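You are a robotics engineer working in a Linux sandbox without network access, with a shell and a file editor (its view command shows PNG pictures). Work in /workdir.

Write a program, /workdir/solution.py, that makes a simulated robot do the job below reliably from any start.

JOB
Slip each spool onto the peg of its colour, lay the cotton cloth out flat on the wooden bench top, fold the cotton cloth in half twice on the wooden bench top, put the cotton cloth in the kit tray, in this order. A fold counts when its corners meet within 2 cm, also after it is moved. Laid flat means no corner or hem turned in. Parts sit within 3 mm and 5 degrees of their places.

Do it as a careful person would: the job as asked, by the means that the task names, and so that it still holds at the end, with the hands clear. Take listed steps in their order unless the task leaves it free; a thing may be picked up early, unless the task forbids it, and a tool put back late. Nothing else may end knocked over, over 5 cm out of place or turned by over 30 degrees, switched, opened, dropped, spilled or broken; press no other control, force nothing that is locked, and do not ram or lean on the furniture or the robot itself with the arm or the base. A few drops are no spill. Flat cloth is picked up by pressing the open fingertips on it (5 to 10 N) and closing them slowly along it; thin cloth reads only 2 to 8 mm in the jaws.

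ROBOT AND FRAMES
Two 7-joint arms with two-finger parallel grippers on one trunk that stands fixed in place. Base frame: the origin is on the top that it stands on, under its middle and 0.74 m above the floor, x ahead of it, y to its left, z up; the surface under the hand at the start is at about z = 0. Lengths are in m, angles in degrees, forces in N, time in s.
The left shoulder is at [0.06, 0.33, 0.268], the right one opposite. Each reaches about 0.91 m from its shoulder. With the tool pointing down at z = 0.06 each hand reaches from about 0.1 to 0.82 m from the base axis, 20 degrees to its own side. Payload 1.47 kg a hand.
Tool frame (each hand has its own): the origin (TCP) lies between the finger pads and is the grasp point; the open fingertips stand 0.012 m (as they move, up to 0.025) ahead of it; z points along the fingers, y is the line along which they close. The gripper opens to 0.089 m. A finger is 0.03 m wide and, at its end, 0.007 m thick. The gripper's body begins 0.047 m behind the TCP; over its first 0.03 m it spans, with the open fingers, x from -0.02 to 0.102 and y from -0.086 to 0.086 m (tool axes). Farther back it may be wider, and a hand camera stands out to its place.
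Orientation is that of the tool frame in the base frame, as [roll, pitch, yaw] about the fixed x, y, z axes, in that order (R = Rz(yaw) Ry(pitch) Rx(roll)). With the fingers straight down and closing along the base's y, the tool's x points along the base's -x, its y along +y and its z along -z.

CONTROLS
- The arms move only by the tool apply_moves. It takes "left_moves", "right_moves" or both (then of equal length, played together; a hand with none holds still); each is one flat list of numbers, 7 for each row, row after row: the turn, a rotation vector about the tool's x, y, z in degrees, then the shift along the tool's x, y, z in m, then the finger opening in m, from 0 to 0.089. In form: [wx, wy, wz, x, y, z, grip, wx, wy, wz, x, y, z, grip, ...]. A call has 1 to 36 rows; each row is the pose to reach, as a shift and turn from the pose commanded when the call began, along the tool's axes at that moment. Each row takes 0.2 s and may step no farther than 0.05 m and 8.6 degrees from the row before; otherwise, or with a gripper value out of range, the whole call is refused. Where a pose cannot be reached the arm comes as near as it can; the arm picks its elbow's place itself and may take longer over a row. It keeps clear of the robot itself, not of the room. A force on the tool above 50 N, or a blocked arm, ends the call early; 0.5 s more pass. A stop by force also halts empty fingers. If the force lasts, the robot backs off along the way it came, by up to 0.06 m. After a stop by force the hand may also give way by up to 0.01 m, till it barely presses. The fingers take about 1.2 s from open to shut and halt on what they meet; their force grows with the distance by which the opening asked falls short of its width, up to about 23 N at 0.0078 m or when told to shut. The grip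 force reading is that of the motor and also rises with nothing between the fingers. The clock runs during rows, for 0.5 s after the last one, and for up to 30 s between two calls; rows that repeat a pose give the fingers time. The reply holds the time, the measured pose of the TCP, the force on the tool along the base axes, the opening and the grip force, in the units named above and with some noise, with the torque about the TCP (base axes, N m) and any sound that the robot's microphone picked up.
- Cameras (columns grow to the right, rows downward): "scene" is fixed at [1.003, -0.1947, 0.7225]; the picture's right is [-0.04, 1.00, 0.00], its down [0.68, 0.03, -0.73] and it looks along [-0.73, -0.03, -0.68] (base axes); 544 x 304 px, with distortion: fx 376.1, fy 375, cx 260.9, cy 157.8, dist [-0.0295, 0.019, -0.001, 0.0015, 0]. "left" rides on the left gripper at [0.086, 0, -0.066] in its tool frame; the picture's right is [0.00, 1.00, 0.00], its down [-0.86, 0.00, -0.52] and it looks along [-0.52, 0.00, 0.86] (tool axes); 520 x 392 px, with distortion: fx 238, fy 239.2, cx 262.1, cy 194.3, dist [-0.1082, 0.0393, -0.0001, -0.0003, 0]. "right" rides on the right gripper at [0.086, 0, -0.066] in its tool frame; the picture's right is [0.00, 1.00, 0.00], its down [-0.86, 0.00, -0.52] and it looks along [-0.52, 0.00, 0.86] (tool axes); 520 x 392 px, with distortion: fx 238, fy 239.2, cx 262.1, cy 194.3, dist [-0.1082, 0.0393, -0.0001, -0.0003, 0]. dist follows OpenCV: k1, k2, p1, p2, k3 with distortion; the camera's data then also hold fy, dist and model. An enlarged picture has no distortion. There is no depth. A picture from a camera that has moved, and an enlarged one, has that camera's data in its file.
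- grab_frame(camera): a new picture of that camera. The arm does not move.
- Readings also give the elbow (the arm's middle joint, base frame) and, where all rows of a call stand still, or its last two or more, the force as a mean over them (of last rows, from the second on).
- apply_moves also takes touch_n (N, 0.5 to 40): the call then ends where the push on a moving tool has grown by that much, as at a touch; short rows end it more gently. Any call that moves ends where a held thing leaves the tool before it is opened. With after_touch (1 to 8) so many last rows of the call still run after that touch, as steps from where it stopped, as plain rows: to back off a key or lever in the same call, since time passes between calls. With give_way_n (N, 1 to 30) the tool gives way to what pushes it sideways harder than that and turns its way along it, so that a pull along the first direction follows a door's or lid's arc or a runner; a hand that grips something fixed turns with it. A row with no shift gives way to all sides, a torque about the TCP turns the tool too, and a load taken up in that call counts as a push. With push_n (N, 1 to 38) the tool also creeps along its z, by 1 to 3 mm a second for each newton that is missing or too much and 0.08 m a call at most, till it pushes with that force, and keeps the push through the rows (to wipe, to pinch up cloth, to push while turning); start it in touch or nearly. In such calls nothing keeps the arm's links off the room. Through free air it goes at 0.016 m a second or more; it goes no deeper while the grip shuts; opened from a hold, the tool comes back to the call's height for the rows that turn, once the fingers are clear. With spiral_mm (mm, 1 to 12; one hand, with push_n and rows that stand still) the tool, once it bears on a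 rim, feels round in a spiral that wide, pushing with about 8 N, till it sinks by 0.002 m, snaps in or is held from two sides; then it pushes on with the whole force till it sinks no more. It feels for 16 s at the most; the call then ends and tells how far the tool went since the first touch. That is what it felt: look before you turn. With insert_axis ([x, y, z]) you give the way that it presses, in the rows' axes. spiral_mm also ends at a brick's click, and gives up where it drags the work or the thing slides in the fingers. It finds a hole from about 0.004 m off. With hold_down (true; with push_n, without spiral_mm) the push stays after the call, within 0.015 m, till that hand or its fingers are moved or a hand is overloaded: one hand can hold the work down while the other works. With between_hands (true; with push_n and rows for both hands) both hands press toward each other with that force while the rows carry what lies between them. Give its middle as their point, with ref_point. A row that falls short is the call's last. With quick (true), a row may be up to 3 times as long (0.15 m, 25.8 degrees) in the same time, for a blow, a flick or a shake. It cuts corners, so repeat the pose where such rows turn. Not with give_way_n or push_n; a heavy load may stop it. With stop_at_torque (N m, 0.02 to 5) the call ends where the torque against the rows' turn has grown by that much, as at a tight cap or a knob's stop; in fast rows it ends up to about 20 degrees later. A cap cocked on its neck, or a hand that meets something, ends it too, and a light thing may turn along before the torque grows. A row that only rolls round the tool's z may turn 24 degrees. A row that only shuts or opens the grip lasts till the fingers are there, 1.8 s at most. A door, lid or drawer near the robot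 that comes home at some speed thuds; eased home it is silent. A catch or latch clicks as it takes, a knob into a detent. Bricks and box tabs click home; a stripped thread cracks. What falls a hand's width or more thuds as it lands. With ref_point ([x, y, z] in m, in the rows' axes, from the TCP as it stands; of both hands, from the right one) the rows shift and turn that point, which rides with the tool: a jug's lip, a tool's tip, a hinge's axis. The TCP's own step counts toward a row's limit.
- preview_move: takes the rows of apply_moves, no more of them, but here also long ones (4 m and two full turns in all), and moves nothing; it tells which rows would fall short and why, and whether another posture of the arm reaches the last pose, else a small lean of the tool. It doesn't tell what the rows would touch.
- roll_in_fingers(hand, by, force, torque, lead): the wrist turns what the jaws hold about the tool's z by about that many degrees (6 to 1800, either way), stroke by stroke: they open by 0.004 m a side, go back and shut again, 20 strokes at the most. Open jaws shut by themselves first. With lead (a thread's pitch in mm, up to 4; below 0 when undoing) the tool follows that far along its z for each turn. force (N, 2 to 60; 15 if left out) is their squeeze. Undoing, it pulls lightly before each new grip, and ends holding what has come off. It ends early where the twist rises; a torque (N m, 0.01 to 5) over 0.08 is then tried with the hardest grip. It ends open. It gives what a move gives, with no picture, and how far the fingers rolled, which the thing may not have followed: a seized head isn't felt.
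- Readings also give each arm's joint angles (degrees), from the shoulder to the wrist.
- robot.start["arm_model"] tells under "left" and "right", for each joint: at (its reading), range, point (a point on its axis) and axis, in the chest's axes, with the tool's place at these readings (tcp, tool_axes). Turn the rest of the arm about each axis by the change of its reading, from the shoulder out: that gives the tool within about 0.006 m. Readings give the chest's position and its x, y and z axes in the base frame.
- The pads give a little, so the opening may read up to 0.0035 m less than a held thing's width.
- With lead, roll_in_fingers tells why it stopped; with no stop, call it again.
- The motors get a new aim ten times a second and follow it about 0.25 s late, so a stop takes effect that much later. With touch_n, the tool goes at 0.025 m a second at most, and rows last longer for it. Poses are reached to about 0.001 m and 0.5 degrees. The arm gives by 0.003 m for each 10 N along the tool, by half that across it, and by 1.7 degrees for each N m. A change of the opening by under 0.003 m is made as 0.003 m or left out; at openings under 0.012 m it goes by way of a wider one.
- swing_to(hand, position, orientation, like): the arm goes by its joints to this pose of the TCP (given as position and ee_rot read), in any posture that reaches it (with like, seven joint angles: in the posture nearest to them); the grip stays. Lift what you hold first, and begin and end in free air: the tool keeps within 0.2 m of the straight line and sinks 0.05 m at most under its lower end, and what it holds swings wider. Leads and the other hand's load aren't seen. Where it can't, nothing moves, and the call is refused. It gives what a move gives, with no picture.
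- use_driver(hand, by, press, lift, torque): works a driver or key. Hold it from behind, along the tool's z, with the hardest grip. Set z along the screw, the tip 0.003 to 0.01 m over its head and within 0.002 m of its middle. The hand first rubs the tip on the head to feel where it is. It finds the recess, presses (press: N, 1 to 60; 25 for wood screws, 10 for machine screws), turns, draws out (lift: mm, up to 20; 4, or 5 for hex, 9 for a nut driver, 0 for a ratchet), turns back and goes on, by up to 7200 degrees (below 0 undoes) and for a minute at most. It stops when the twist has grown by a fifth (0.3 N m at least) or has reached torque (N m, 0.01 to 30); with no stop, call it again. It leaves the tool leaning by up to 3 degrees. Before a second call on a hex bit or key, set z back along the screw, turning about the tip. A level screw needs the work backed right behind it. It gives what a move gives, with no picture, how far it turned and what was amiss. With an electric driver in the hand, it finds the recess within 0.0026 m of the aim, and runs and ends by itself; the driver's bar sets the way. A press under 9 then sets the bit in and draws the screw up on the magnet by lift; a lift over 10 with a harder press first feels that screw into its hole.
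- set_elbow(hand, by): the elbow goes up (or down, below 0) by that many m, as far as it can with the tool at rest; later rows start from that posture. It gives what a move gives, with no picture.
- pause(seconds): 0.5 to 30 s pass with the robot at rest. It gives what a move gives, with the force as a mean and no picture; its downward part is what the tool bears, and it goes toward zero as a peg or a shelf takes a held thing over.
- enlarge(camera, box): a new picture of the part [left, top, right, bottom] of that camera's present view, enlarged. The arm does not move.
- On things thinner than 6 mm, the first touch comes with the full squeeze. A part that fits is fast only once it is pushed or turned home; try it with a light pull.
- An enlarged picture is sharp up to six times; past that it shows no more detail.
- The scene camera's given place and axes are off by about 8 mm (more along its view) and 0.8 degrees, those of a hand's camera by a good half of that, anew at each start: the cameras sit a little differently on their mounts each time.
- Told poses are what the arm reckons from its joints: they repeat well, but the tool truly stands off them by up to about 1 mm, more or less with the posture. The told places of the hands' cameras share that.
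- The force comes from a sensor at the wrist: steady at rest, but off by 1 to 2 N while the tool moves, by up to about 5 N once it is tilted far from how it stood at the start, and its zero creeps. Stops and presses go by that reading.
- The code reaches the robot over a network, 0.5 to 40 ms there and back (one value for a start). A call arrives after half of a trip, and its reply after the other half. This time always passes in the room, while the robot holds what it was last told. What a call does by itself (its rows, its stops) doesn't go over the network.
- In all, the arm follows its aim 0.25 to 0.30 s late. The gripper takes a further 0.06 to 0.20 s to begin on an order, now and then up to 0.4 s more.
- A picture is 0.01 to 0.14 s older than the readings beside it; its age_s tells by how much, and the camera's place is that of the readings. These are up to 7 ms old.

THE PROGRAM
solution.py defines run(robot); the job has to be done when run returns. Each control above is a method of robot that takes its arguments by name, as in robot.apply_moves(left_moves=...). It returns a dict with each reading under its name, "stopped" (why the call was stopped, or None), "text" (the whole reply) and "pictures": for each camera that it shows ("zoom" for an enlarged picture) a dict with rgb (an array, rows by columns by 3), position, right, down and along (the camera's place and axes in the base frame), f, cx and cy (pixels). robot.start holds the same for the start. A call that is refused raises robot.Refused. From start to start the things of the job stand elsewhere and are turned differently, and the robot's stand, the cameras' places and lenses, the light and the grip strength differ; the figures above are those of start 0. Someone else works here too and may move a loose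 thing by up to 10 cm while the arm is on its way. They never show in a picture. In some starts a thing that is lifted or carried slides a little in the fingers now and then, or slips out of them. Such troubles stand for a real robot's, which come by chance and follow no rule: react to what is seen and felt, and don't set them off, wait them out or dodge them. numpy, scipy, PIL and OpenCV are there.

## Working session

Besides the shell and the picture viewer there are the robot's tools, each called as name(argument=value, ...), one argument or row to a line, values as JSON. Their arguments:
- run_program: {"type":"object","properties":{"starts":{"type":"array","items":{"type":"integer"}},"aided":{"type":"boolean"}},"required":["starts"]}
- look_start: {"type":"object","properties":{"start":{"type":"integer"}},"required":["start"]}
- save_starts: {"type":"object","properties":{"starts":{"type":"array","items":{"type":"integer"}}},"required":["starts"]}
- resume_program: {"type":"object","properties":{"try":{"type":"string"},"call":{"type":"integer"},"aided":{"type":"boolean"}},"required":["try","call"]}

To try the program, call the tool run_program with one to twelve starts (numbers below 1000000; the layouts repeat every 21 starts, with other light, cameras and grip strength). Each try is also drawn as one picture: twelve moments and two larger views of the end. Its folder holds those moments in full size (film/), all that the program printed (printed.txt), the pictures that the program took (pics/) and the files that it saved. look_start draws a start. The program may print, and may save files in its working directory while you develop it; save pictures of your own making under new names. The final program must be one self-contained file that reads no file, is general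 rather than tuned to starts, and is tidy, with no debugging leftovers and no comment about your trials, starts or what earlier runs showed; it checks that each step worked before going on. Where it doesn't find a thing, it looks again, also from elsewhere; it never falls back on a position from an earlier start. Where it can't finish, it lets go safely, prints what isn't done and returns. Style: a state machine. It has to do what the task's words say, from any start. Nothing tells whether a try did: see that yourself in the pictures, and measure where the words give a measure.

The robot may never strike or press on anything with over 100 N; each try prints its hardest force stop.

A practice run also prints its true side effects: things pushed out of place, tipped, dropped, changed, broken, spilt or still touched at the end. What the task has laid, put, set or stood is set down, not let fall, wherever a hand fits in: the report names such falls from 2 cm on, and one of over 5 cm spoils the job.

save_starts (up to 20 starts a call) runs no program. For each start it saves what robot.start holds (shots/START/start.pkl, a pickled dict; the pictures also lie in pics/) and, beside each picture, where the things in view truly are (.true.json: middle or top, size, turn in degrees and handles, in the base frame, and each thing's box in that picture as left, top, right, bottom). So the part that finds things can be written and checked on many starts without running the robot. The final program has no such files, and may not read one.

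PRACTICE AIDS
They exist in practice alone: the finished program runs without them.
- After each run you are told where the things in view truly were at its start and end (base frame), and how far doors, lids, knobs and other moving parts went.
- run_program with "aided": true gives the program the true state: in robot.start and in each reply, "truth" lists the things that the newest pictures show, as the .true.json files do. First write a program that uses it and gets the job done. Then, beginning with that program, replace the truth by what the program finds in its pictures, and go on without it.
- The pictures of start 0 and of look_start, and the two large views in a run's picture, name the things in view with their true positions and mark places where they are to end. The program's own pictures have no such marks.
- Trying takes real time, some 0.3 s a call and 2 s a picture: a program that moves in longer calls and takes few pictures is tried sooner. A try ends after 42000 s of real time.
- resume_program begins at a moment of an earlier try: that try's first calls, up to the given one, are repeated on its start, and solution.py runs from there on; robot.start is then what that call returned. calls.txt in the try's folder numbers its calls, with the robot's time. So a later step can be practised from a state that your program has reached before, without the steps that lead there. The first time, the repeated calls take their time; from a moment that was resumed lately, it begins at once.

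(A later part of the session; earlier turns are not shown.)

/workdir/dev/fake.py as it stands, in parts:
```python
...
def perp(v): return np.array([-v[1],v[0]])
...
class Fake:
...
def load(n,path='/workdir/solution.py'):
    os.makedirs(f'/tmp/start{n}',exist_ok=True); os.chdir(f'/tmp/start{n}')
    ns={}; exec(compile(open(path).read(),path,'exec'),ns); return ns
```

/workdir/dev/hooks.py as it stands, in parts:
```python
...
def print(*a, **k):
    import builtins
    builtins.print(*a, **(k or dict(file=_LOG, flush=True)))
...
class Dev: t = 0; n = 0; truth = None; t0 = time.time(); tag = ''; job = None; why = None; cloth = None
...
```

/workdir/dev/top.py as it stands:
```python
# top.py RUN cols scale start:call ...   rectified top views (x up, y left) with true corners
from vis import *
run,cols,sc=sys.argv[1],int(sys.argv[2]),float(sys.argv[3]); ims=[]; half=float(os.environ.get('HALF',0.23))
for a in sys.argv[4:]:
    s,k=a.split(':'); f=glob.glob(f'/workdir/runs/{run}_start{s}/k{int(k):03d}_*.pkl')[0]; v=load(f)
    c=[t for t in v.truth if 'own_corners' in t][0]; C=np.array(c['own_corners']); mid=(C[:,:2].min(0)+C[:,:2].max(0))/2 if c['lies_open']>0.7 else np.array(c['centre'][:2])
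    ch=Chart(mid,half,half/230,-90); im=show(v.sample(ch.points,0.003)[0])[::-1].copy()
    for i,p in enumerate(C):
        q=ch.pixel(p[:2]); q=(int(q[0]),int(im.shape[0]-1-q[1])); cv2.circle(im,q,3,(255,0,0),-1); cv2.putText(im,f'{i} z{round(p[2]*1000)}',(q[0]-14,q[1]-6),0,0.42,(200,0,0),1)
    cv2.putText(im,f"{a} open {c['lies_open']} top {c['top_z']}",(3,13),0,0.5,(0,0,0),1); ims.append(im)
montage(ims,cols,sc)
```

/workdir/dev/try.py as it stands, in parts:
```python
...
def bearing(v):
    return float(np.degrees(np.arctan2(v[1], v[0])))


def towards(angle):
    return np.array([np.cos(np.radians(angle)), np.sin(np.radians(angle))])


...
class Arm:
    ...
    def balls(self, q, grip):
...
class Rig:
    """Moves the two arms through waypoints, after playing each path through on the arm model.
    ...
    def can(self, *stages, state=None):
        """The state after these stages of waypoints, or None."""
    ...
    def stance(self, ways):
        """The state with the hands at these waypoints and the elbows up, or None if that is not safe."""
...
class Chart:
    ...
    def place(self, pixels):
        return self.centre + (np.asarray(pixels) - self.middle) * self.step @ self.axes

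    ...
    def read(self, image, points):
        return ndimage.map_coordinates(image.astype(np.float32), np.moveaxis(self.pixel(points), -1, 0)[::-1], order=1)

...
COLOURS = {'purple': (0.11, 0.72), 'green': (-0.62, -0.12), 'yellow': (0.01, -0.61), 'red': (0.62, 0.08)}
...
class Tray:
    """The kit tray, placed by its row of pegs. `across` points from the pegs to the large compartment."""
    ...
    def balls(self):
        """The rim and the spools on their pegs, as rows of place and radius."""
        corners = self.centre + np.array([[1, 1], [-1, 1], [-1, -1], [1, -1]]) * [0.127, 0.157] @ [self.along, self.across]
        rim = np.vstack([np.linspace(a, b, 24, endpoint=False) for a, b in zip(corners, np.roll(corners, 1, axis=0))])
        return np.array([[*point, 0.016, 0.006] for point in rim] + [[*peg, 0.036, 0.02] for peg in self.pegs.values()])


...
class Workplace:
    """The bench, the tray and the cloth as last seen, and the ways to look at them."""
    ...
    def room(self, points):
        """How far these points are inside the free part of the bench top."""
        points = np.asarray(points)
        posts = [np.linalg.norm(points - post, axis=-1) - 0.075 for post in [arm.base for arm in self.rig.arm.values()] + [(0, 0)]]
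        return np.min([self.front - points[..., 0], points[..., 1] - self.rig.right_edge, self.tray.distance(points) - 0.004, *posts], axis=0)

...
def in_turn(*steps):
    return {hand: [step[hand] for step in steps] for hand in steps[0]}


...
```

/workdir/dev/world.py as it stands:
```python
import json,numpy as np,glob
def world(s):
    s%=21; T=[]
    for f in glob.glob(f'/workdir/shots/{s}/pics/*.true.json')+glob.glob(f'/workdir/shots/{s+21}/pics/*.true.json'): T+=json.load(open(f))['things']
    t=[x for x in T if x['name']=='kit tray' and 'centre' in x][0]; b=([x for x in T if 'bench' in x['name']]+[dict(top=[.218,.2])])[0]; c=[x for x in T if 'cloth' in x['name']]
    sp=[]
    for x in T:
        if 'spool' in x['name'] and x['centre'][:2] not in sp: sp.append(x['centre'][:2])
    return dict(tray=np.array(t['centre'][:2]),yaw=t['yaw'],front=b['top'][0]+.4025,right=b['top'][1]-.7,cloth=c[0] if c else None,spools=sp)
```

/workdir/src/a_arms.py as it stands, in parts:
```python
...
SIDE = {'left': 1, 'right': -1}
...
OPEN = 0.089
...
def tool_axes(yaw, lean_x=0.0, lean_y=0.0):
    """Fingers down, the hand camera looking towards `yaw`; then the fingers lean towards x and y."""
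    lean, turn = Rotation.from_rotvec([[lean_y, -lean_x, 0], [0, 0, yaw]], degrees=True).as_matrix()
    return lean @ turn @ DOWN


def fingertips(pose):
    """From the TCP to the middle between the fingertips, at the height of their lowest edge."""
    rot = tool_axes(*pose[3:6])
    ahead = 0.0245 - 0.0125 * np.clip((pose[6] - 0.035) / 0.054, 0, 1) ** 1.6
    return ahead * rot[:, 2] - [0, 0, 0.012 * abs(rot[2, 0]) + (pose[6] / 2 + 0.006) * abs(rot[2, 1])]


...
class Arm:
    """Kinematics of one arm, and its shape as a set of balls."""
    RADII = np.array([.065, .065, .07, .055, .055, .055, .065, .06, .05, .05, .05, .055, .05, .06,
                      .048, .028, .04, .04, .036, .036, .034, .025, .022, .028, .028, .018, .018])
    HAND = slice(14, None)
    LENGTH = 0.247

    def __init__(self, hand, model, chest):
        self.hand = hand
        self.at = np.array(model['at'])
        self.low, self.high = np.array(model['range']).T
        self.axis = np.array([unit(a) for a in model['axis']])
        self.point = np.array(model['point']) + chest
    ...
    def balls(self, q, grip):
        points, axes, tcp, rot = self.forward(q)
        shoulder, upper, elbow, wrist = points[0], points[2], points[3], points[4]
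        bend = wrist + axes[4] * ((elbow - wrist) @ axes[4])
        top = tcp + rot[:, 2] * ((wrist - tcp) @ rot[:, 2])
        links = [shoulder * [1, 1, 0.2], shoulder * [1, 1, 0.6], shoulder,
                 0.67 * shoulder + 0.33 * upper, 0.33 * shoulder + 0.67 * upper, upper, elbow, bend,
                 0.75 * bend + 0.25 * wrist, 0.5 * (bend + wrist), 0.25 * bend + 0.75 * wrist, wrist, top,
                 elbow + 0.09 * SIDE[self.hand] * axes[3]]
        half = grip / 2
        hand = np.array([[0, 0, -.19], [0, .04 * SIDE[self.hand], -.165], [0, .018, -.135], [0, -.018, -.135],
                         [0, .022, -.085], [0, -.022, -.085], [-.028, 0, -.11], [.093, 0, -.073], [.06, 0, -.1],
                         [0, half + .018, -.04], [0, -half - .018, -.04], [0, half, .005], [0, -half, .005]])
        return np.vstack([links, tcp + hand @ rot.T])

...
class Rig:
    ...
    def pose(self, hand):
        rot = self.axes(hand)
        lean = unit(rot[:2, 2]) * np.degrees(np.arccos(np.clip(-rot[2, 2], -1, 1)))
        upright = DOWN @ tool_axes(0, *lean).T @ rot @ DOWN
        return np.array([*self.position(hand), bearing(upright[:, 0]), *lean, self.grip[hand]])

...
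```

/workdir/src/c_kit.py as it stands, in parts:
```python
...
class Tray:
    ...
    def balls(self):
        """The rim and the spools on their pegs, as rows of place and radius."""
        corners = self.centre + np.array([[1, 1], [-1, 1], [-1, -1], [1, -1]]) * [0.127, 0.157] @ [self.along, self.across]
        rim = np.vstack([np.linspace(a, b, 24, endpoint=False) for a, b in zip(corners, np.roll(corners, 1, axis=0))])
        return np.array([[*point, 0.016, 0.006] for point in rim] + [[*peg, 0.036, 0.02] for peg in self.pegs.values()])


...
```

```bash
cd /workdir; cat dev/fake.py dev/dry.py dev/build.sh dev/dryall.sh; grep -h SURVEY runs/027_*/log.txt | cut -c1-90
```

```text
# kinematic stand-in for the robot with a crude renderer and a scripted cloth, to catch errors offline
import pickle,numpy as np,json,glob,os,sys,cv2
from scipy.spatial.transform import Rotation
from world import world
WOOD=np.array([205.,171,140]); HANDS=('left','right')
def tinted(t,g): return WOOD*g*np.exp([t[0],0,t[1]])
def tw(a): return np.array([np.cos(np.radians(a)),np.sin(np.radians(a))])
def perp(v): return np.array([-v[1],v[0]])
def unit(v): return v/np.linalg.norm(v)
class Fake:
    class Refused(Exception): pass
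    def __init__(s,n,ns):
        s.start=pickle.load(open(f'/workdir/shots/{n}/start.pkl','rb')); s.ns=ns; s.w=w=world(n); s.rng=np.random.default_rng(n)
        s.r=dict(s.start); s.r['pictures']={}
        s.arm={h:ns['Arm'](h,s.start['arm_model'][h],np.array(s.start['chest position'])) for h in HANDS}
        t=cv2.GaussianBlur(s.rng.normal(size=(1200,1200)).astype(np.float32),(0,0),2.0); s.tex=1+0.035*t/t.std()
        u=tw(w['yaw']); v=perp(u); s.cols=list(ns['COLOURS'].values())
        s.pegs=[w['tray']+0.1275*v+a*u for a in (.09,.03,-.03,-.09)]
        sp=[]
        for p in w['spools']:
            if all(np.linalg.norm(np.subtract(p,q))>0.02 for q in sp): sp.append(np.array(p))
        s.spools=sp; s.held={h:None for h in HANDS}; s.lays=0; s.closed={}
        c=np.array(w['cloth']['own_corners'])[:,:2]; s.hem(c[2],c[3],0.13); s.log=[]
    def hem(s,a,b,depth):
        e=unit(b-a); n=perp(e); s.poly=np.array([a,b,b+n*0.06,(a+b)/2+n*depth*0.8,a+n*0.06]); s.origin=(a+b)/2; s.e=e
    def rect(s,c,t,L,W,e,origin):
        p=perp(t); s.poly=np.array([c+t*L/2*i+p*W/2*j for i,j in ((1,-1),(1,1),(-1,1),(-1,-1))]); s.e=e; s.origin=origin
    def R(s,h): return Rotation.from_euler('xyz',s.r[h+'_ee_rot'],degrees=True).as_matrix()
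    def P(s,h): return np.array(s.r[h+'_position'])
    def _set(s,h,p,R,q):
        s.r[h+'_position']=list(p); s.r[h+'_ee_rot']=list(Rotation.from_matrix(R).as_euler('xyz',degrees=True)); s.r[h+'_joint angles']=list(q)
    def swing_to(s,hand,position,orientation,like):
        s._set(hand,position,Rotation.from_euler('xyz',orientation,degrees=True).as_matrix(),like); s.r['time_s']=round(s.r['time_s']+3.5,1); return dict(s.r)
    def apply_moves(s,left_moves=None,right_moves=None,**o):
        tag=s.ns['Dev'].tag; before={h:(s.P(h),s.R(h)) for h in HANDS}; released=[]
        if left_moves and right_moves: assert len(left_moves)==len(right_moves)
        for h,m in (('left',left_moves),('right',right_moves)):
            if m is None: continue
            m=np.array(m).reshape(-1,7); p0=s.P(h); R0=s.R(h); q=np.array(s.r[h+'_joint angles']); pp,Rp=p0,R0; assert len(m)<=36
            if tag=='spread' and h=='left' and o.get('touch_n',9)<2: m=m.copy(); d=np.linalg.norm(p0-s.P('right')); m[:,3:6]*=(0.329-d)/(0.345-d)
            for row in m:
                p=p0+R0@row[3:6]; R=R0@Rotation.from_rotvec(row[:3],degrees=True).as_matrix()
                assert np.linalg.norm(p-pp)<=0.05 and s.ns['turn_between'](R,Rp)<=8.6,('row too long',np.linalg.norm(p-pp),s.ns['turn_between'](R,Rp))
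                q2=s.arm[h].inverse(q,p,R,steps=30,spare=0); q=q if q2 is None else q2; pp,Rp=p,R
            s._set(h,p,R,q); g=m[-1,6]; pad=(p+0.012*R[:,2])
            if g==0 and s.held[h] is None:
                k=[i for i,x in enumerate(s.spools) if np.linalg.norm(x-pad[:2])<0.01]
                s.held[h]=k[0] if k and tag=='mount_spools' else 'cloth'; s.closed[h]=pad[:2]
            elif g>0.01 and s.held[h] is not None:
                if s.held[h]=='cloth': released.append(h)
                else: s.spools[s.held[h]]=(before[h][0]+0.012*before[h][1][:,2])[:2]
                s.held[h]=None
            s.r[h+'_width']=g if s.held[h] is None else 0.004 if s.held[h]=='cloth' else 0.033; s.r[h+'_gripper_force']=22 if g==0 else 0
            if tag=='smooth' and 'push_n' in o and h=='left': c,t=s.flat; s.rect(c,t,0.355,0.355,perp(t),c)
        if released:
            mid=np.mean([before[h][0][:2] for h in released],axis=0); lean=unit(sum(before[h][1][:2,2] for h in released)+1e-9)
            e=unit(before['left'][0][:2]-before['right'][0][:2]); t=perp(e)*np.sign(perp(e)@lean)
            if tag=='spread' and len(released)==2:
                s.lays+=1; c=mid-0.1*t; s.flat=c,t; s.rect(c-0.018*t,t,0.319,0.355,e,c)
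                if s.lays<int(os.environ.get('LAYS',1)): p=s.poly; s.poly=np.array([p[0],p[1]-0.06*perp(t),p[1]-0.06*t,p[2],p[3]])
            elif tag=='spread':
                a,b=s.poly[:2].copy(); d=mid-s.closed[released[0]]; near=np.linalg.norm(a-s.closed[released[0]])<np.linalg.norm(b-s.closed[released[0]])
                if near: a=a+d; b=a+unit(b-a)*min(np.linalg.norm(b-a),0.28)
                else: b=b+d; a=b+unit(a-b)*min(np.linalg.norm(b-a),0.28)
                s.hem(a,b,0.16)
            elif tag=='fold_once': t=-t; c=mid-0.088*t; s.rect(c,t,0.177,0.355,e*np.sign(s.e@(s.closed['left']-s.closed['right'])),c)
            elif tag=='fold_twice':
                t=s.ns['Dev'].job.folding.lead; c=mid-0.082*t+0.009*e; s.rect(c,t,0.177,0.177,t,c)
            elif tag=='stow':
                d=s.ns['Dev'].job.place.tray.bay; t=tw(s.w['yaw']); s.rect(d,t,0.177,0.177,t,d)
        s.r['time_s']=round(s.r['time_s']+0.5+0.2*(len(left_moves or right_moves)//7),1); return dict(s.r)
    def pause(s,seconds): return dict(s.r)
    def camera(s,h):
        R=s.R(h); return dict(position=s.P(h)+R@[0.086,0,-0.066],right=R@[0,1,0.],down=R@[-0.8562,0,-0.5167],along=R@[-0.5167,0,0.8562],f=238.,cx=262.1,cy=194.3)
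    def render(s,c):
        X,Y=np.meshgrid((np.arange(520)-c['cx'])/c['f'],(np.arange(392)-c['cy'])/c['f']); ray=X[...,None]*c['right']+Y[...,None]*c['down']+c['along']
        k=-1/np.minimum(ray[...,2:],-1e-3); at=lambda z:c['position'][:2]+ray[...,:2]*k*(c['position'][2]-z)
        p=at(0); on=(p[...,0]<s.w['front']+0.011)&(p[...,1]>s.w['right']-0.015); q=np.where(on[...,None],p,at(-0.74)); q=((q+1.2)/0.002).astype(np.float32)
        im=cv2.remap(s.tex,q[...,0],q[...,1],cv2.INTER_LINEAR,borderMode=cv2.BORDER_WRAP)[...,None]*WOOD
        def disc(x,r,z,col):
            d=at(z)-x; im[d[...,0]**2+d[...,1]**2<r*r]=col
        for x,col in zip(s.pegs,s.cols): disc(x,0.021,0.007,tinted(col,0.5))
        p=at(0.003); inside=np.zeros(p.shape[:2],bool)
        for a,b in zip(s.poly,np.roll(s.poly,-1,0)):
            inside^=((a[1]>p[...,1])!=(b[1]>p[...,1]))&(p[...,0]<(b[0]-a[0])*(p[...,1]-a[1])/(b[1]-a[1]+1e-12)+a[0])
        white=np.cos(2*np.pi*((p-s.origin)@s.e-0.0045)/0.0236)>0.75
        im[inside]=tinted((-0.45,0.65),0.55); im[inside&white]=tinted((-0.2,0.25),1.1)
        for i,x in enumerate(s.spools):
            if i in s.held.values(): continue
            for z in (0.008,0.016,0.024,0.032,0.04): disc(x,0.015,z,tinted(s.cols[i],0.5))
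            disc(x,0.017,0.048,tinted((-0.1,0.02),1.2)); disc(x,0.005,0.048,WOOD*0.3)
        return dict(c,rgb=np.clip(cv2.GaussianBlur(im,(0,0),0.6)-4,0,255).astype(np.uint8))
    def grab_frame(s,camera): return dict(stopped=None,pictures={camera:s.render(s.camera(camera))})
    def enlarge(s,camera,box):
        c=s.camera(camera); k=520/(box[2]-box[0])/1.07; assert min(box)>=0 and box[2]<=520 and box[3]<=392
        c.update(f=238*k,cx=260+(c['cx']-(box[0]+box[2])/2)*k,cy=196+(c['cy']-(box[1]+box[3])/2)*k); return dict(stopped=None,pictures={'zoom':s.render(c)})
def load(n,path='/workdir/solution.py'):
    os.makedirs(f'/tmp/start{n}',exist_ok=True); os.chdir(f'/tmp/start{n}')
    ns={}; exec(compile(open(path).read(),path,'exec'),ns); return ns
import os; os.environ['OMP_NUM_THREADS']=os.environ['OPENBLAS_NUM_THREADS']='1'
import sys,time; sys.path.insert(0,'/workdir/dev')
from fake import *
cv2.setNumThreads(1)
n=int(sys.argv[1]); ns=load(n,'/workdir/dev/try.py'); f=Fake(n,ns); t=time.time(); ns['run'](f); L=open('log.txt').read().splitlines()
short={'survey':'V','mount_spools':'M','inspect':'.','spread':'S','smooth':'s','fold_once':'1','fold_twice':'2','stow':'T','finish':'F'}
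print(n,''.join(short[l.split()[1]] if l.startswith('STATE') else '!' if l.startswith('TROUBLE') else 'd' if l.startswith('DRAW (True') else '' for l in L),'sim',f.r['time_s'],'cpu',round(time.time()-t),L[-1],*[l[:330] for l in L if l.startswith('TROUBLE')][:1])
#!/bin/bash
# build.sh        -> dev/try.py (with hooks) ; build.sh dev -> solution.py with hooks ; build.sh final -> solution.py without
cd /workdir; cat src/*.py dev/hooks.py $2 > dev/try.py
[ "$1" = dev ] && cp dev/try.py solution.py
[ "$1" = final ] && cat src/*.py > solution.py
true
#!/bin/bash
cd /workdir; echo ${@:-$(seq 0 20)} | tr ' ' '\n' | xargs -P 2 -I{} sh -c 'python3 dev/dry.py {} 2>&1 | tail -3' | sort -n
SURVEY front 617 right -823 tray [436, 24] cloth [206, -631] {'left': ([0, -1, -1], [-0.51
SURVEY front 625 right -567 tray [383, 261] cloth [221, -361] {'left': ([-2, 1, 3], [-0.03
SURVEY front 621 right -519 tray [386, 305] cloth [273, -371] {'left': ([2, 1, -6], [0.14,
SURVEY front 573 right -569 tray [331, 289] cloth [281, -375] {'left': ([1, 2, -3], [-0.04
SURVEY front 619 right -519 tray [414, 343] cloth [280, -351] {'left': ([0, 0, 3], [0.16, 
SURVEY front 615 right -567 tray [345, 277] cloth [296, -397] {'left': ([4, -4, -2], [0.1,
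SURVEY front 619 right -469 tray [399, 364] cloth [302, -255] {'left': ([-11, 0, 8], [0.32
SURVEY front 619 right -519 tray [464, 320] cloth [316, -290] {'left': ([0, 0, -7], [0.2, 
SURVEY front 617 right -469 tray [372, 359] cloth [216, -280] {'left': ([3, 2, 1], [0.44, 
SURVEY front 615 right -519 tray [365, 340] cloth [262, -335] {'left': ([0, -2, 6], [0.06,
SURVEY front 573 right -519 tray [374, 345] cloth [206, -332] {'left': ([-2, 5, -3], [0.08
SURVEY front 617 right -569 tray [355, 219] cloth [288, -337] {'left': ([-6, 4, 3], [0.47,
```

```bash
cd /workdir
cd dev; python3 top.py 027 3 1 29:147 16:151 7:210; cat vis.py world.py
```

```text
import pickle,glob,sys,os,numpy as np,cv2,time,json
ns={}
exec(''.join(open(f).read() for f in sorted(glob.glob('/workdir/src/*.py'))),ns); globals().update(ns)
np.set_printoptions(precision=3,suppress=True,linewidth=200)
def load(f,fix=None):
    d=pickle.load(open(f,'rb')); h=d.get('cam') or ('left' if 'left' in f[-10:] else 'right' if 'right' in f[-10:] else 'scene')
    w=wood_colour(d['pic']['rgb']); w=d.get('wood',np.array([205.,171,140])) if w is None else w
    if fix is None: fix=d.get('fix',np.zeros(6))
    v=View(d['pic'],Rotation.from_euler('xyz',d['r'][h+'_ee_rot'],degrees=True).as_matrix() if h!='scene' else np.eye(3),w,fix); v.truth=d['truth']; v.r=d['r']; v.name=f; v.hand=h; return v
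def dirs(run): return sorted(glob.glob(f'/workdir/runs/{run}_start*'),key=lambda d:int(d.split('start')[-1]))
def show(rgb): return np.ascontiguousarray(np.clip(rgb*[205,171,140],0,255).astype(np.uint8))
def montage(ims,cols,scale=1.0,path='/workdir/dev/v.png'):
    ims=[cv2.resize(np.clip(i,0,255).astype(np.uint8),None,fx=scale,fy=scale,interpolation=cv2.INTER_AREA) for i in ims]
    H=max(i.shape[0] for i in ims); W=max(i.shape[1] for i in ims)
    ims=[cv2.copyMakeBorder(i if i.ndim==3 else np.dstack([i]*3),0,H-i.shape[0],0,W-i.shape[1],0,0) for i in ims]
    while len(ims)%cols: ims.append(ims[0]*0)
    cv2.imwrite(path,np.vstack([np.hstack(ims[i:i+cols]) for i in range(0,len(ims),cols)])[...,::-1])
if os.path.exists('/workdir/dev/v.png'): os.remove('/workdir/dev/v.png')
import json,numpy as np,glob
def world(s):
    s%=21; T=[]
    for f in glob.glob(f'/workdir/shots/{s}/pics/*.true.json')+glob.glob(f'/workdir/shots/{s+21}/pics/*.true.json'): T+=json.load(open(f))['things']
    t=[x for x in T if x['name']=='kit tray' and 'centre' in x][0]; b=([x for x in T if 'bench' in x['name']]+[dict(top=[.218,.2])])[0]; c=[x for x in T if 'cloth' in x['name']]
    sp=[]
    for x in T:
        if 'spool' in x['name'] and x['centre'][:2] not in sp: sp.append(x['centre'][:2])
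    return dict(tray=np.array(t['centre'][:2]),yaw=t['yaw'],front=b['top'][0]+.4025,right=b['top'][1]-.7,cloth=c[0] if c else None,spools=sp)
```

View /workdir/dev/v.png

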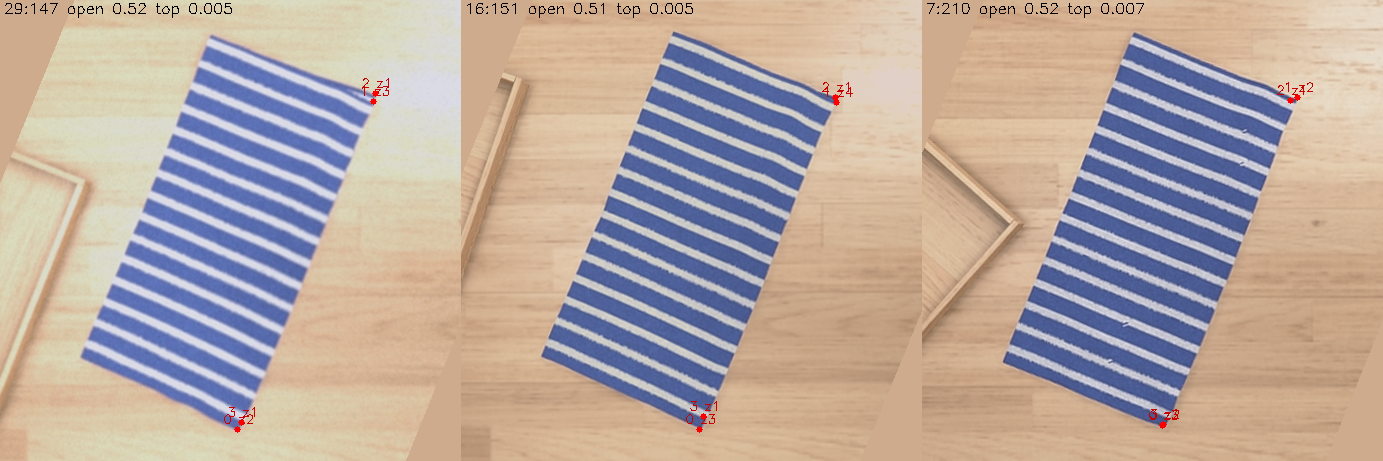

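```bash
cd /workdir; cat > dev/trace.py <<'E'
# stages of the traced fold, for the feasibility search and the experiments
def traced(q, heading, hand_sign=1, tilt=50, lam=30, out=10, skew=0, cam=1, roll=165, back=25, beta=10, h=0.075, width=0.178, length=0.355, d=0.022):
    s = towards(heading); a = hand_sign * perp(s)
    def at(u, v, z): return [*(q + u * s + v * a), z]
    def crease(u, v, z, turned=0.0, lam=lam, out=out, grip=0.0, **more):
        return dict(tip=at(u, v, z), yaw=heading + (180 if cam > 0 else 0) - hand_sign * (skew + turned * (roll - skew)), lean=lam * a - out * s, grip=grip, **more)
    def blade(u, v, z, grip, tilt=tilt, beta=0, **more):
        return dict(tip=at(u + np.sign(tilt) * grip / 2 * np.cos(np.radians(tilt)), v, z), yaw=bearing(a * traced.bcam), lean=tilt * s - beta * a, grip=grip, **more)
    def pair(l, r): return dict(left=l, right=r)
    v0, v1 = 0.02, width - 0.019
    start = pair(crease(0.017, v0, 0.07, lam=0, grip=0.04), blade(-0.07, 0.05, 0.03, 0.07, beta=beta))
    down = {'left': crease(0.017, v0, 0.004, lam=0, grip=0.04)}
    up = crease(0.027, v0 - 0.005, h)
    lift = in_turn(pair(up, blade(-0.04, v0 + 0.015, 0.004, 0.07, beta=beta)))
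    enter = {'right': blade(d + 0.005, v0 + 0.015, 0.002, 0.07, beta=beta, step=0.012)}
    plough = in_turn(pair(up, blade(d + 0.003, v0 + 0.055, 0.002, 0.06, step=0.012)), pair(crease(0.017, v0, 0.03), blade(d, v1, 0.002, 0.035, step=0.012)))
    over = []
    for k in np.linspace(0, 1, 9):
        u = 0.02 + (length - 0.04) * k; z = np.interp(abs(k - 0.5), [0, 0.125, 0.5], [0.125, 0.115, 0.014])
        over.append(pair(crease(u, v0 + 0.005, z, np.clip((k - 0.1) / 0.8, 0, 1), out=out * (1 - k), step=0.025), blade(u, v1, z, 0.0, tilt - (tilt + back) * k, step=0.025)))
    off = in_turn(pair(crease(length - 0.017, v0 - 0.035, 0.03, 1, out=0, grip=0.02), blade(length + 0.02, v1, 0.025, 0.02, -back)),
                  pair(crease(length - 0.017, v0 - 0.035, 0.1, 1, out=0, grip=0.02), blade(length + 0.02, v1, 0.1, 0.02, -back / 2)))
    return start, [down, lift, enter, plough, in_turn(*over), off]
traced.bcam = 1
E
cat > dev/search2.py <<'E'
import os; os.environ['OMP_NUM_THREADS']=os.environ['OPENBLAS_NUM_THREADS']='1'
import sys; sys.path.insert(0,'/workdir/dev')
from fake import *
os.system('cd /workdir; cat src/*.py dev/hooks.py dev/trace.py > /tmp/s2.py')
n=int(sys.argv[1]); ns=load(n,'/tmp/s2.py'); globals().update({k:v for k,v in ns.items() if k not in('print','load')})
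f=Fake(n,ns); rig=Rig(f); place=Workplace(rig); w=f.w
place.front,rig.right_edge=w['front'],w['right']+0.003
place.tray=Tray(np.array(f.pegs),list(COLOURS),w['tray']-np.mean(f.pegs,0)); rig.things=np.vstack([Rig.POLE,place.tray.balls()])
def check(q,heading,**k):
    start,stages=traced(np.array(q),heading,**k)
    best=(-1,None)
    for fl in (False,True):
        st=rig.stance({h:dict(x,flipped=fl and h=='right') for h,x in start.items()})
        if not st: best=max(best,(-0.5,Dev.why),key=lambda b:b[0]); continue
        for i,stage in enumerate(stages):
            st=rig.can(stage,state=st)
            if not st: best=max(best,(i,Dev.why),key=lambda b:b[0]); break
        else: return 9+fl,None
    return best
if __name__=='__main__':
    k=eval('dict(%s)'%sys.argv[2]); traced.bcam=k.pop('bcam',1)
    for heading in eval(sys.argv[3]):
        s=towards(heading); a=k.get('hand_sign',1)*perp(s); out=[]; why=collections.Counter()
        for x in np.arange(0.2,0.62,0.04):
            for y in np.arange(-0.36,0.08,0.04):
                pts=np.array([x,y])+np.array(list(itertools.product(np.linspace(0,.355,7),np.linspace(0,.178,4))))@[s,a]
                if place.room(pts).min()<0.008: continue
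                r,y_=check([x,y],heading,**k)
                if r>=9: out.append((round(x,2),round(y,2),'F'*(r-9)))
                else: why[(r,y_[0],y_[1] if y_[0]=='IK' else tuple(y_[4]) if y_[3]<=y_[1]+1e-3 else 'other')]+=1
        print(heading,len(out),[(float(a),float(b),c) for a,b,c in out],why.most_common(4),flush=True)
E
time python3 dev/search2.py 29 "skew=10" "range(110,171,15)" & python3 dev/search2.py 29 "hand_sign=-1,cam=-1,bcam=-1,lam=15" "range(60,106,15)" > /tmp/o2; wait; cat /tmp/o2
```

```text
110 0 [] [((2, 'gap', (25, 24)), 20), ((-0.5, 'IK', 'left'), 9), ((1, 'IK', 'left'), 7)]
125 0 [] [((2, 'gap', (25, 24)), 19), ((-0.5, 'IK', 'left'), 19), ((1, 'IK', 'left'), 1)]
140 0 [] [((-0.5, 'IK', 'left'), 31), ((1, 'IK', 'left'), 6), ((-0.5, 'IK', 'right'), 2), ((2, 'gap', (25, 24)), 1)]
155 0 [] [((1, 'IK', 'left'), 21), ((-0.5, 'IK', 'right'), 11), ((-0.5, 'IK', 'left'), 7)]
170 0 [] [((-0.5, 'IK', 'right'), 24), ((1, 'IK', 'left'), 11), ((-0.5, 'IK', 'left'), 1), ((2, 'gap', (25, 24)), 1)]
60 0 [] [((0, 'gap', (21, 24)), 7), ((-0.5, 'IK', 'right'), 4)]
75 0 [] [((0, 'gap', (21, 24)), 18), ((-0.5, 'IK', 'right'), 1)]
90 0 [] [((0, 'gap', (21, 24)), 23), ((-0.5, 'IK', 'left'), 1)]
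105 0 [] [((0, 'gap', (21, 24)), 22)]
real	0m5.859s
user	0m5.147s
sys	0m0.164s
```

```bash
cd /workdir; python3 - <<'E'
import re
p='src/a_arms.py'; t=open(p).read()
t=t.replace('''def fingertips(pose):
    """From the TCP to the middle between the fingertips, at the height of their lowest edge."""
    rot = tool_axes(*pose[3:6])
    ahead = 0.0245 - 0.0125 * np.clip((pose[6] - 0.035) / 0.054, 0, 1) ** 1.6
    return ahead * rot[:, 2] -''','''def finger_reach(grip):
    """How far the fingertips stand ahead of the TCP at this opening."""
    return 0.0245 - 0.0125 * np.clip((grip - 0.035) / 0.054, 0, 1) ** 1.6


def fingertips(pose):
    """From the TCP to the middle between the fingertips, at the height of their lowest edge."""
    rot = tool_axes(*pose[3:6])
    return finger_reach(pose[6]) * rot[:, 2] -''')
t=t.replace('''    RADII = np.array([.065, .065, .07, .055, .055, .055, .065, .06, .05, .05, .05, .055, .05, .06,
                      .048, .028, .04, .04, .036, .036, .034, .025, .022, .028, .028, .018, .018])
''','''    LINKS = [.065, .065, .07, .055, .055, .055, .065, .06, .05, .05, .05, .055, .05, .06]
    BODY = np.array([[0, 0, -.19, .048], [0, .04, -.165, .028], [0, .018, -.135, .04], [0, -.018, -.135, .04], [0, .022, -.09, .034],
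                     [0, -.022, -.09, .034], [-.028, 0, -.11, .034], [.093, 0, -.073, .025], [.06, 0, -.1, .022]])
    FINGERS = np.array([[i * x, j * y, z, r] for i in (1, -1) for j in (1, -1)
                        for x, y, z, r in ((.009, .003, -.006, .009), (.008, .008, -.02, .012), (.004, .014, -.038, .016), (.001, .02, -.06, .022))])
    RADII = np.r_[LINKS, BODY[:, 3], FINGERS[:, 3]]
''')
t=t.replace('''        half = grip / 2
        hand = np.array([[0, 0, -.19], [0, .04 * SIDE[self.hand], -.165], [0, .018, -.135], [0, -.018, -.135],
                         [0, .022, -.085], [0, -.022, -.085], [-.028, 0, -.11], [.093, 0, -.073], [.06, 0, -.1],
                         [0, half + .018, -.04], [0, -half - .018, -.04], [0, half, .005], [0, -half, .005]])
        return np.vstack([links, tcp + hand @ rot.T])''','''        fingers = self.FINGERS[:, :3] + np.sign(self.FINGERS[:, :3]) * [0, grip / 2, 0] + [0, 0, finger_reach(grip)]
        hand = np.vstack([self.BODY[:, :3] * [1, SIDE[self.hand], 1], fingers])
        return np.vstack([links, tcp + hand @ rot.T])''')
open(p,'w').write(t)
p='src/c_kit.py'; t=open(p).read()
t=t.replace("[*point, 0.016, 0.006]","[*point, 0.012, 0.013]")
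open(p,'w').write(t)
p='dev/trace.py'; t=open(p).read()
t=t.replace("d=0.022):","d=0.022, u0=0.03, op=OPEN):").replace("crease(0.017,","crease(u0,").replace("crease(0.027,","crease(u0 + 0.01,").replace(", 0.07, beta",", op, beta").replace("0.002, 0.06, step","0.002, op, step").replace("crease(u, v0 + 0.005","crease(u + (u0 - 0.02) * (1 - 2 * k), v0 + 0.005").replace("length - 0.017","length - u0")
open(p,'w').write(t)
E
cat > dev/search3.py <<'E'
# for each variant: how many stations work, trying a few values of the free parameters
import sys; sys.argv=[sys.argv[0],sys.argv[1],*sys.argv[2:]]
exec(open('/workdir/dev/search2.py').read().split("if __name__")[0])
for spec in sys.argv[3:]:
    k=eval('dict(%s)'%spec); traced.bcam=k.pop('bcam',1); print(spec)
    free={n:v for n,v in k.items() if isinstance(v,tuple)}
    for heading in eval(sys.argv[2]):
        s=towards(heading); a=k.get('hand_sign',1)*perp(s); out=[]; why=collections.Counter()
        for x in np.arange(0.2,0.62,0.04):
            for y in np.arange(-0.36,0.08,0.04):
                pts=np.array([x,y])+np.array(list(itertools.product(np.linspace(0,.355,7),np.linspace(0,.178,4))))@[s,a]
                if place.room(pts).min()<0.008: continue
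                best=(-2,None)
                for vals in itertools.product(*free.values()):
                    r=check([x,y],heading,**{**k,**dict(zip(free,vals))}); best=max(best,r,key=lambda b:b[0])
                    if r[0]>=9: out.append(f"{x:.2f},{y:.2f}{'F'*(r[0]-9)}{vals}".replace(' ','')); break
                else: y_=best[1]; why[(best[0],y_[0],y_[1] if y_[0]=='IK' else tuple(y_[4]) if y_[3]<=y_[1]+1e-3 else 'other')]+=1
        print(' ',heading,len(out),*out[:8],why.most_common(4),flush=True)
E
time python3 dev/search3.py 29 "range(110,171,15)" "out=(0,15,28),skew=(0,25),lam=(30,15),tilt=(50,40)" "bcam=-1,out=(0,15,28),skew=(0,25),lam=(30,15),tilt=(50,40)" > /tmp/o1 & python3 dev/search3.py 29 "range(60,121,15)" "hand_sign=-1,cam=(-1,1),bcam=-1,lam=(15,0),out=(10,25),beta=(15,30),skew=(0,30)" "hand_sign=-1,cam=(-1,1),bcam=1,lam=(15,0),out=(10,25),beta=(15,30),skew=(0,30)"> /tmp/o2; wait; cat /tmp/o1 /tmp/o2
```

```text
out=(0,15,28),skew=(0,25),lam=(30,15),tilt=(50,40)
  110 4 0.52,-0.24(15,25,30,40) 0.52,-0.20(15,25,30,40) 0.56,-0.24(15,25,30,40) 0.56,-0.20(15,25,30,40) [((4, 'gap', 'other'), 15), ((4, 'IK', 'right'), 5), ((2, 'gap', (36, 28)), 5), ((2, 'gap', (35, 27)), 3)]
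  125 10 0.48,-0.12(15,25,30,40) 0.52,-0.16(15,25,30,40) 0.52,-0.12(15,25,30,40) 0.56,-0.28(15,25,30,40) 0.56,-0.24(15,25,30,40) 0.56,-0.20(15,25,30,40) 0.56,-0.16(15,25,30,40) 0.60,-0.24(15,25,30,40) [((4, 'gap', 'other'), 22), ((2, 'gap', (35, 28)), 3), ((2, 'gap', (35, 27)), 2), ((5, 'gap', 'other'), 1)]
  140 9 0.52,-0.04(15,25,30,40) 0.56,-0.20(15,25,30,40) 0.56,-0.16(15,25,30,40) 0.56,-0.12(15,25,30,40) 0.56,-0.08(15,25,30,40) 0.60,-0.20(15,25,30,40) 0.60,-0.16(15,25,30,40) 0.60,-0.12(15,25,30,40) [((2, 'gap', (35, 27)), 11), ((4, 'gap', 'other'), 8), ((2, 'gap', (36, 28)), 6), ((5, 'gap', 'other'), 2)]
  155 3 0.56,0.04(15,25,30,40) 0.60,-0.00(15,25,30,40) 0.60,0.04(15,25,30,40) [((2, 'gap', (36, 28)), 13), ((2, 'gap', (28, 28)), 6), ((2, 'gap', (35, 27)), 5), ((2, 'gap', (27, 28)), 5)]
  170 0 [((3, 'gap', (32, 21)), 12), ((-0.5, 'IK', 'right'), 12), ((2, 'gap', (36, 28)), 4), ((2, 'gap', (27, 28)), 3)]
bcam=-1,out=(0,15,28),skew=(0,25),lam=(30,15),tilt=(50,40)
  110 0 [((4, 'gap', 'other'), 13), ((4, 'IK', 'right'), 12), ((2, 'gap', (36, 32)), 5), ((2, 'gap', (35, 31)), 3)]
  125 0 [((4, 'gap', 'other'), 18), ((4, 'IK', 'right'), 15), ((2, 'gap', (35, 32)), 3), ((2, 'gap', (35, 31)), 2)]
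  140 0 [((4, 'IK', 'right'), 19), ((2, 'gap', (35, 31)), 11), ((2, 'gap', (36, 32)), 6), ((2, 'gap', (28, 32)), 1)]
  155 0 [((2, 'gap', (36, 32)), 13), ((2, 'gap', (28, 32)), 6), ((2, 'gap', (35, 31)), 5), ((2, 'gap', (27, 32)), 5)]
  170 0 [((4, 'IK', 'left'), 13), ((-0.5, 'IK', 'right'), 12), ((2, 'gap', (36, 32)), 4), ((2, 'gap', (27, 32)), 3)]
hand_sign=-1,cam=(-1,1),bcam=-1,lam=(15,0),out=(10,25),beta=(15,30),skew=(0,30)
  60 5 0.20,-0.36(-1,15,25,30,0) 0.20,-0.32(-1,15,25,30,0) 0.24,-0.32(-1,15,25,30,0) 0.24,-0.28(-1,15,25,30,0) 0.24,-0.24(-1,15,25,30,0) [((3, 'IK', 'right'), 3), ((-0.5, 'IK', 'right'), 1), ((2, 'gap', (28, 36)), 1), ((5, 'IK', 'right'), 1)]
  75 7 0.20,-0.24(-1,15,25,30,0) 0.20,-0.20(-1,15,25,30,0) 0.24,-0.24(-1,15,25,30,0) 0.28,-0.28(-1,15,25,30,0) 0.28,-0.24(-1,15,25,30,0) 0.32,-0.32(-1,15,25,30,0) 0.32,-0.28(-1,15,25,30,0) [((3, 'gap', 'other'), 3), ((5, 'IK', 'right'), 3), ((5, 'IK', 'left'), 2), ((4, 'IK', 'right'), 2)]
  90 6 0.20,-0.32(1,15,10,30,30) 0.20,-0.28(1,15,10,30,30) 0.24,-0.36(1,15,10,30,30) 0.36,-0.32(-1,15,25,30,0) 0.36,-0.28(-1,15,25,30,0) 0.40,-0.32(-1,15,25,30,0) [((4, 'gap', (21, 20)), 10), ((5, 'IK', 'left'), 4), ((5, 'gap', 'other'), 2), ((2, 'gap', (28, 36)), 1)]
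  105 14 0.24,-0.24(1,15,10,30,30) 0.28,-0.36(1,15,10,30,30) 0.28,-0.32(1,15,10,30,30) 0.28,-0.28(1,15,10,30,30) 0.28,-0.24(1,15,10,30,30) 0.32,-0.36(1,15,10,30,30) 0.32,-0.32(1,15,10,30,30) 0.32,-0.28(1,15,10,30,30) [((5, 'gap', 'other'), 4), ((2, 'gap', (28, 36)), 3), ((4, 'gap', (21, 20)), 1)]
  120 12 0.32,-0.32(1,15,10,30,30) 0.32,-0.28(1,15,10,30,30) 0.32,-0.24(1,15,10,30,30) 0.36,-0.36(1,15,25,30,30) 0.36,-0.32(1,15,10,30,30) 0.36,-0.28(1,15,10,30,30) 0.40,-0.36(1,15,25,30,30) 0.40,-0.32(1,15,25,30,30) [((5, 'gap', 'other'), 5), ((4, 'gap', (21, 20)), 3), ((3, 'gap', 'other'), 1)]
hand_sign=-1,cam=(-1,1),bcam=1,lam=(15,0),out=(10,25),beta=(15,30),skew=(0,30)
  60 0 [((4, 'gap', (21, 21)), 6), ((3, 'IK', 'right'), 3), ((-0.5, 'IK', 'right'), 1), ((2, 'gap', (28, 24)), 1)]
  75 0 [((4, 'gap', (21, 21)), 15), ((3, 'gap', 'other'), 3), ((2, 'gap', (28, 24)), 1)]
  90 0 [((4, 'gap', (21, 21)), 23), ((2, 'gap', (28, 24)), 1)]
  105 0 [((4, 'gap', (21, 21)), 19), ((2, 'gap', (28, 24)), 3)]
  120 0 [((4, 'gap', (21, 21)), 20), ((3, 'gap', 'other'), 1)]
real	3m29.873s
user	3m28.022s
sys	0m0.106s
```

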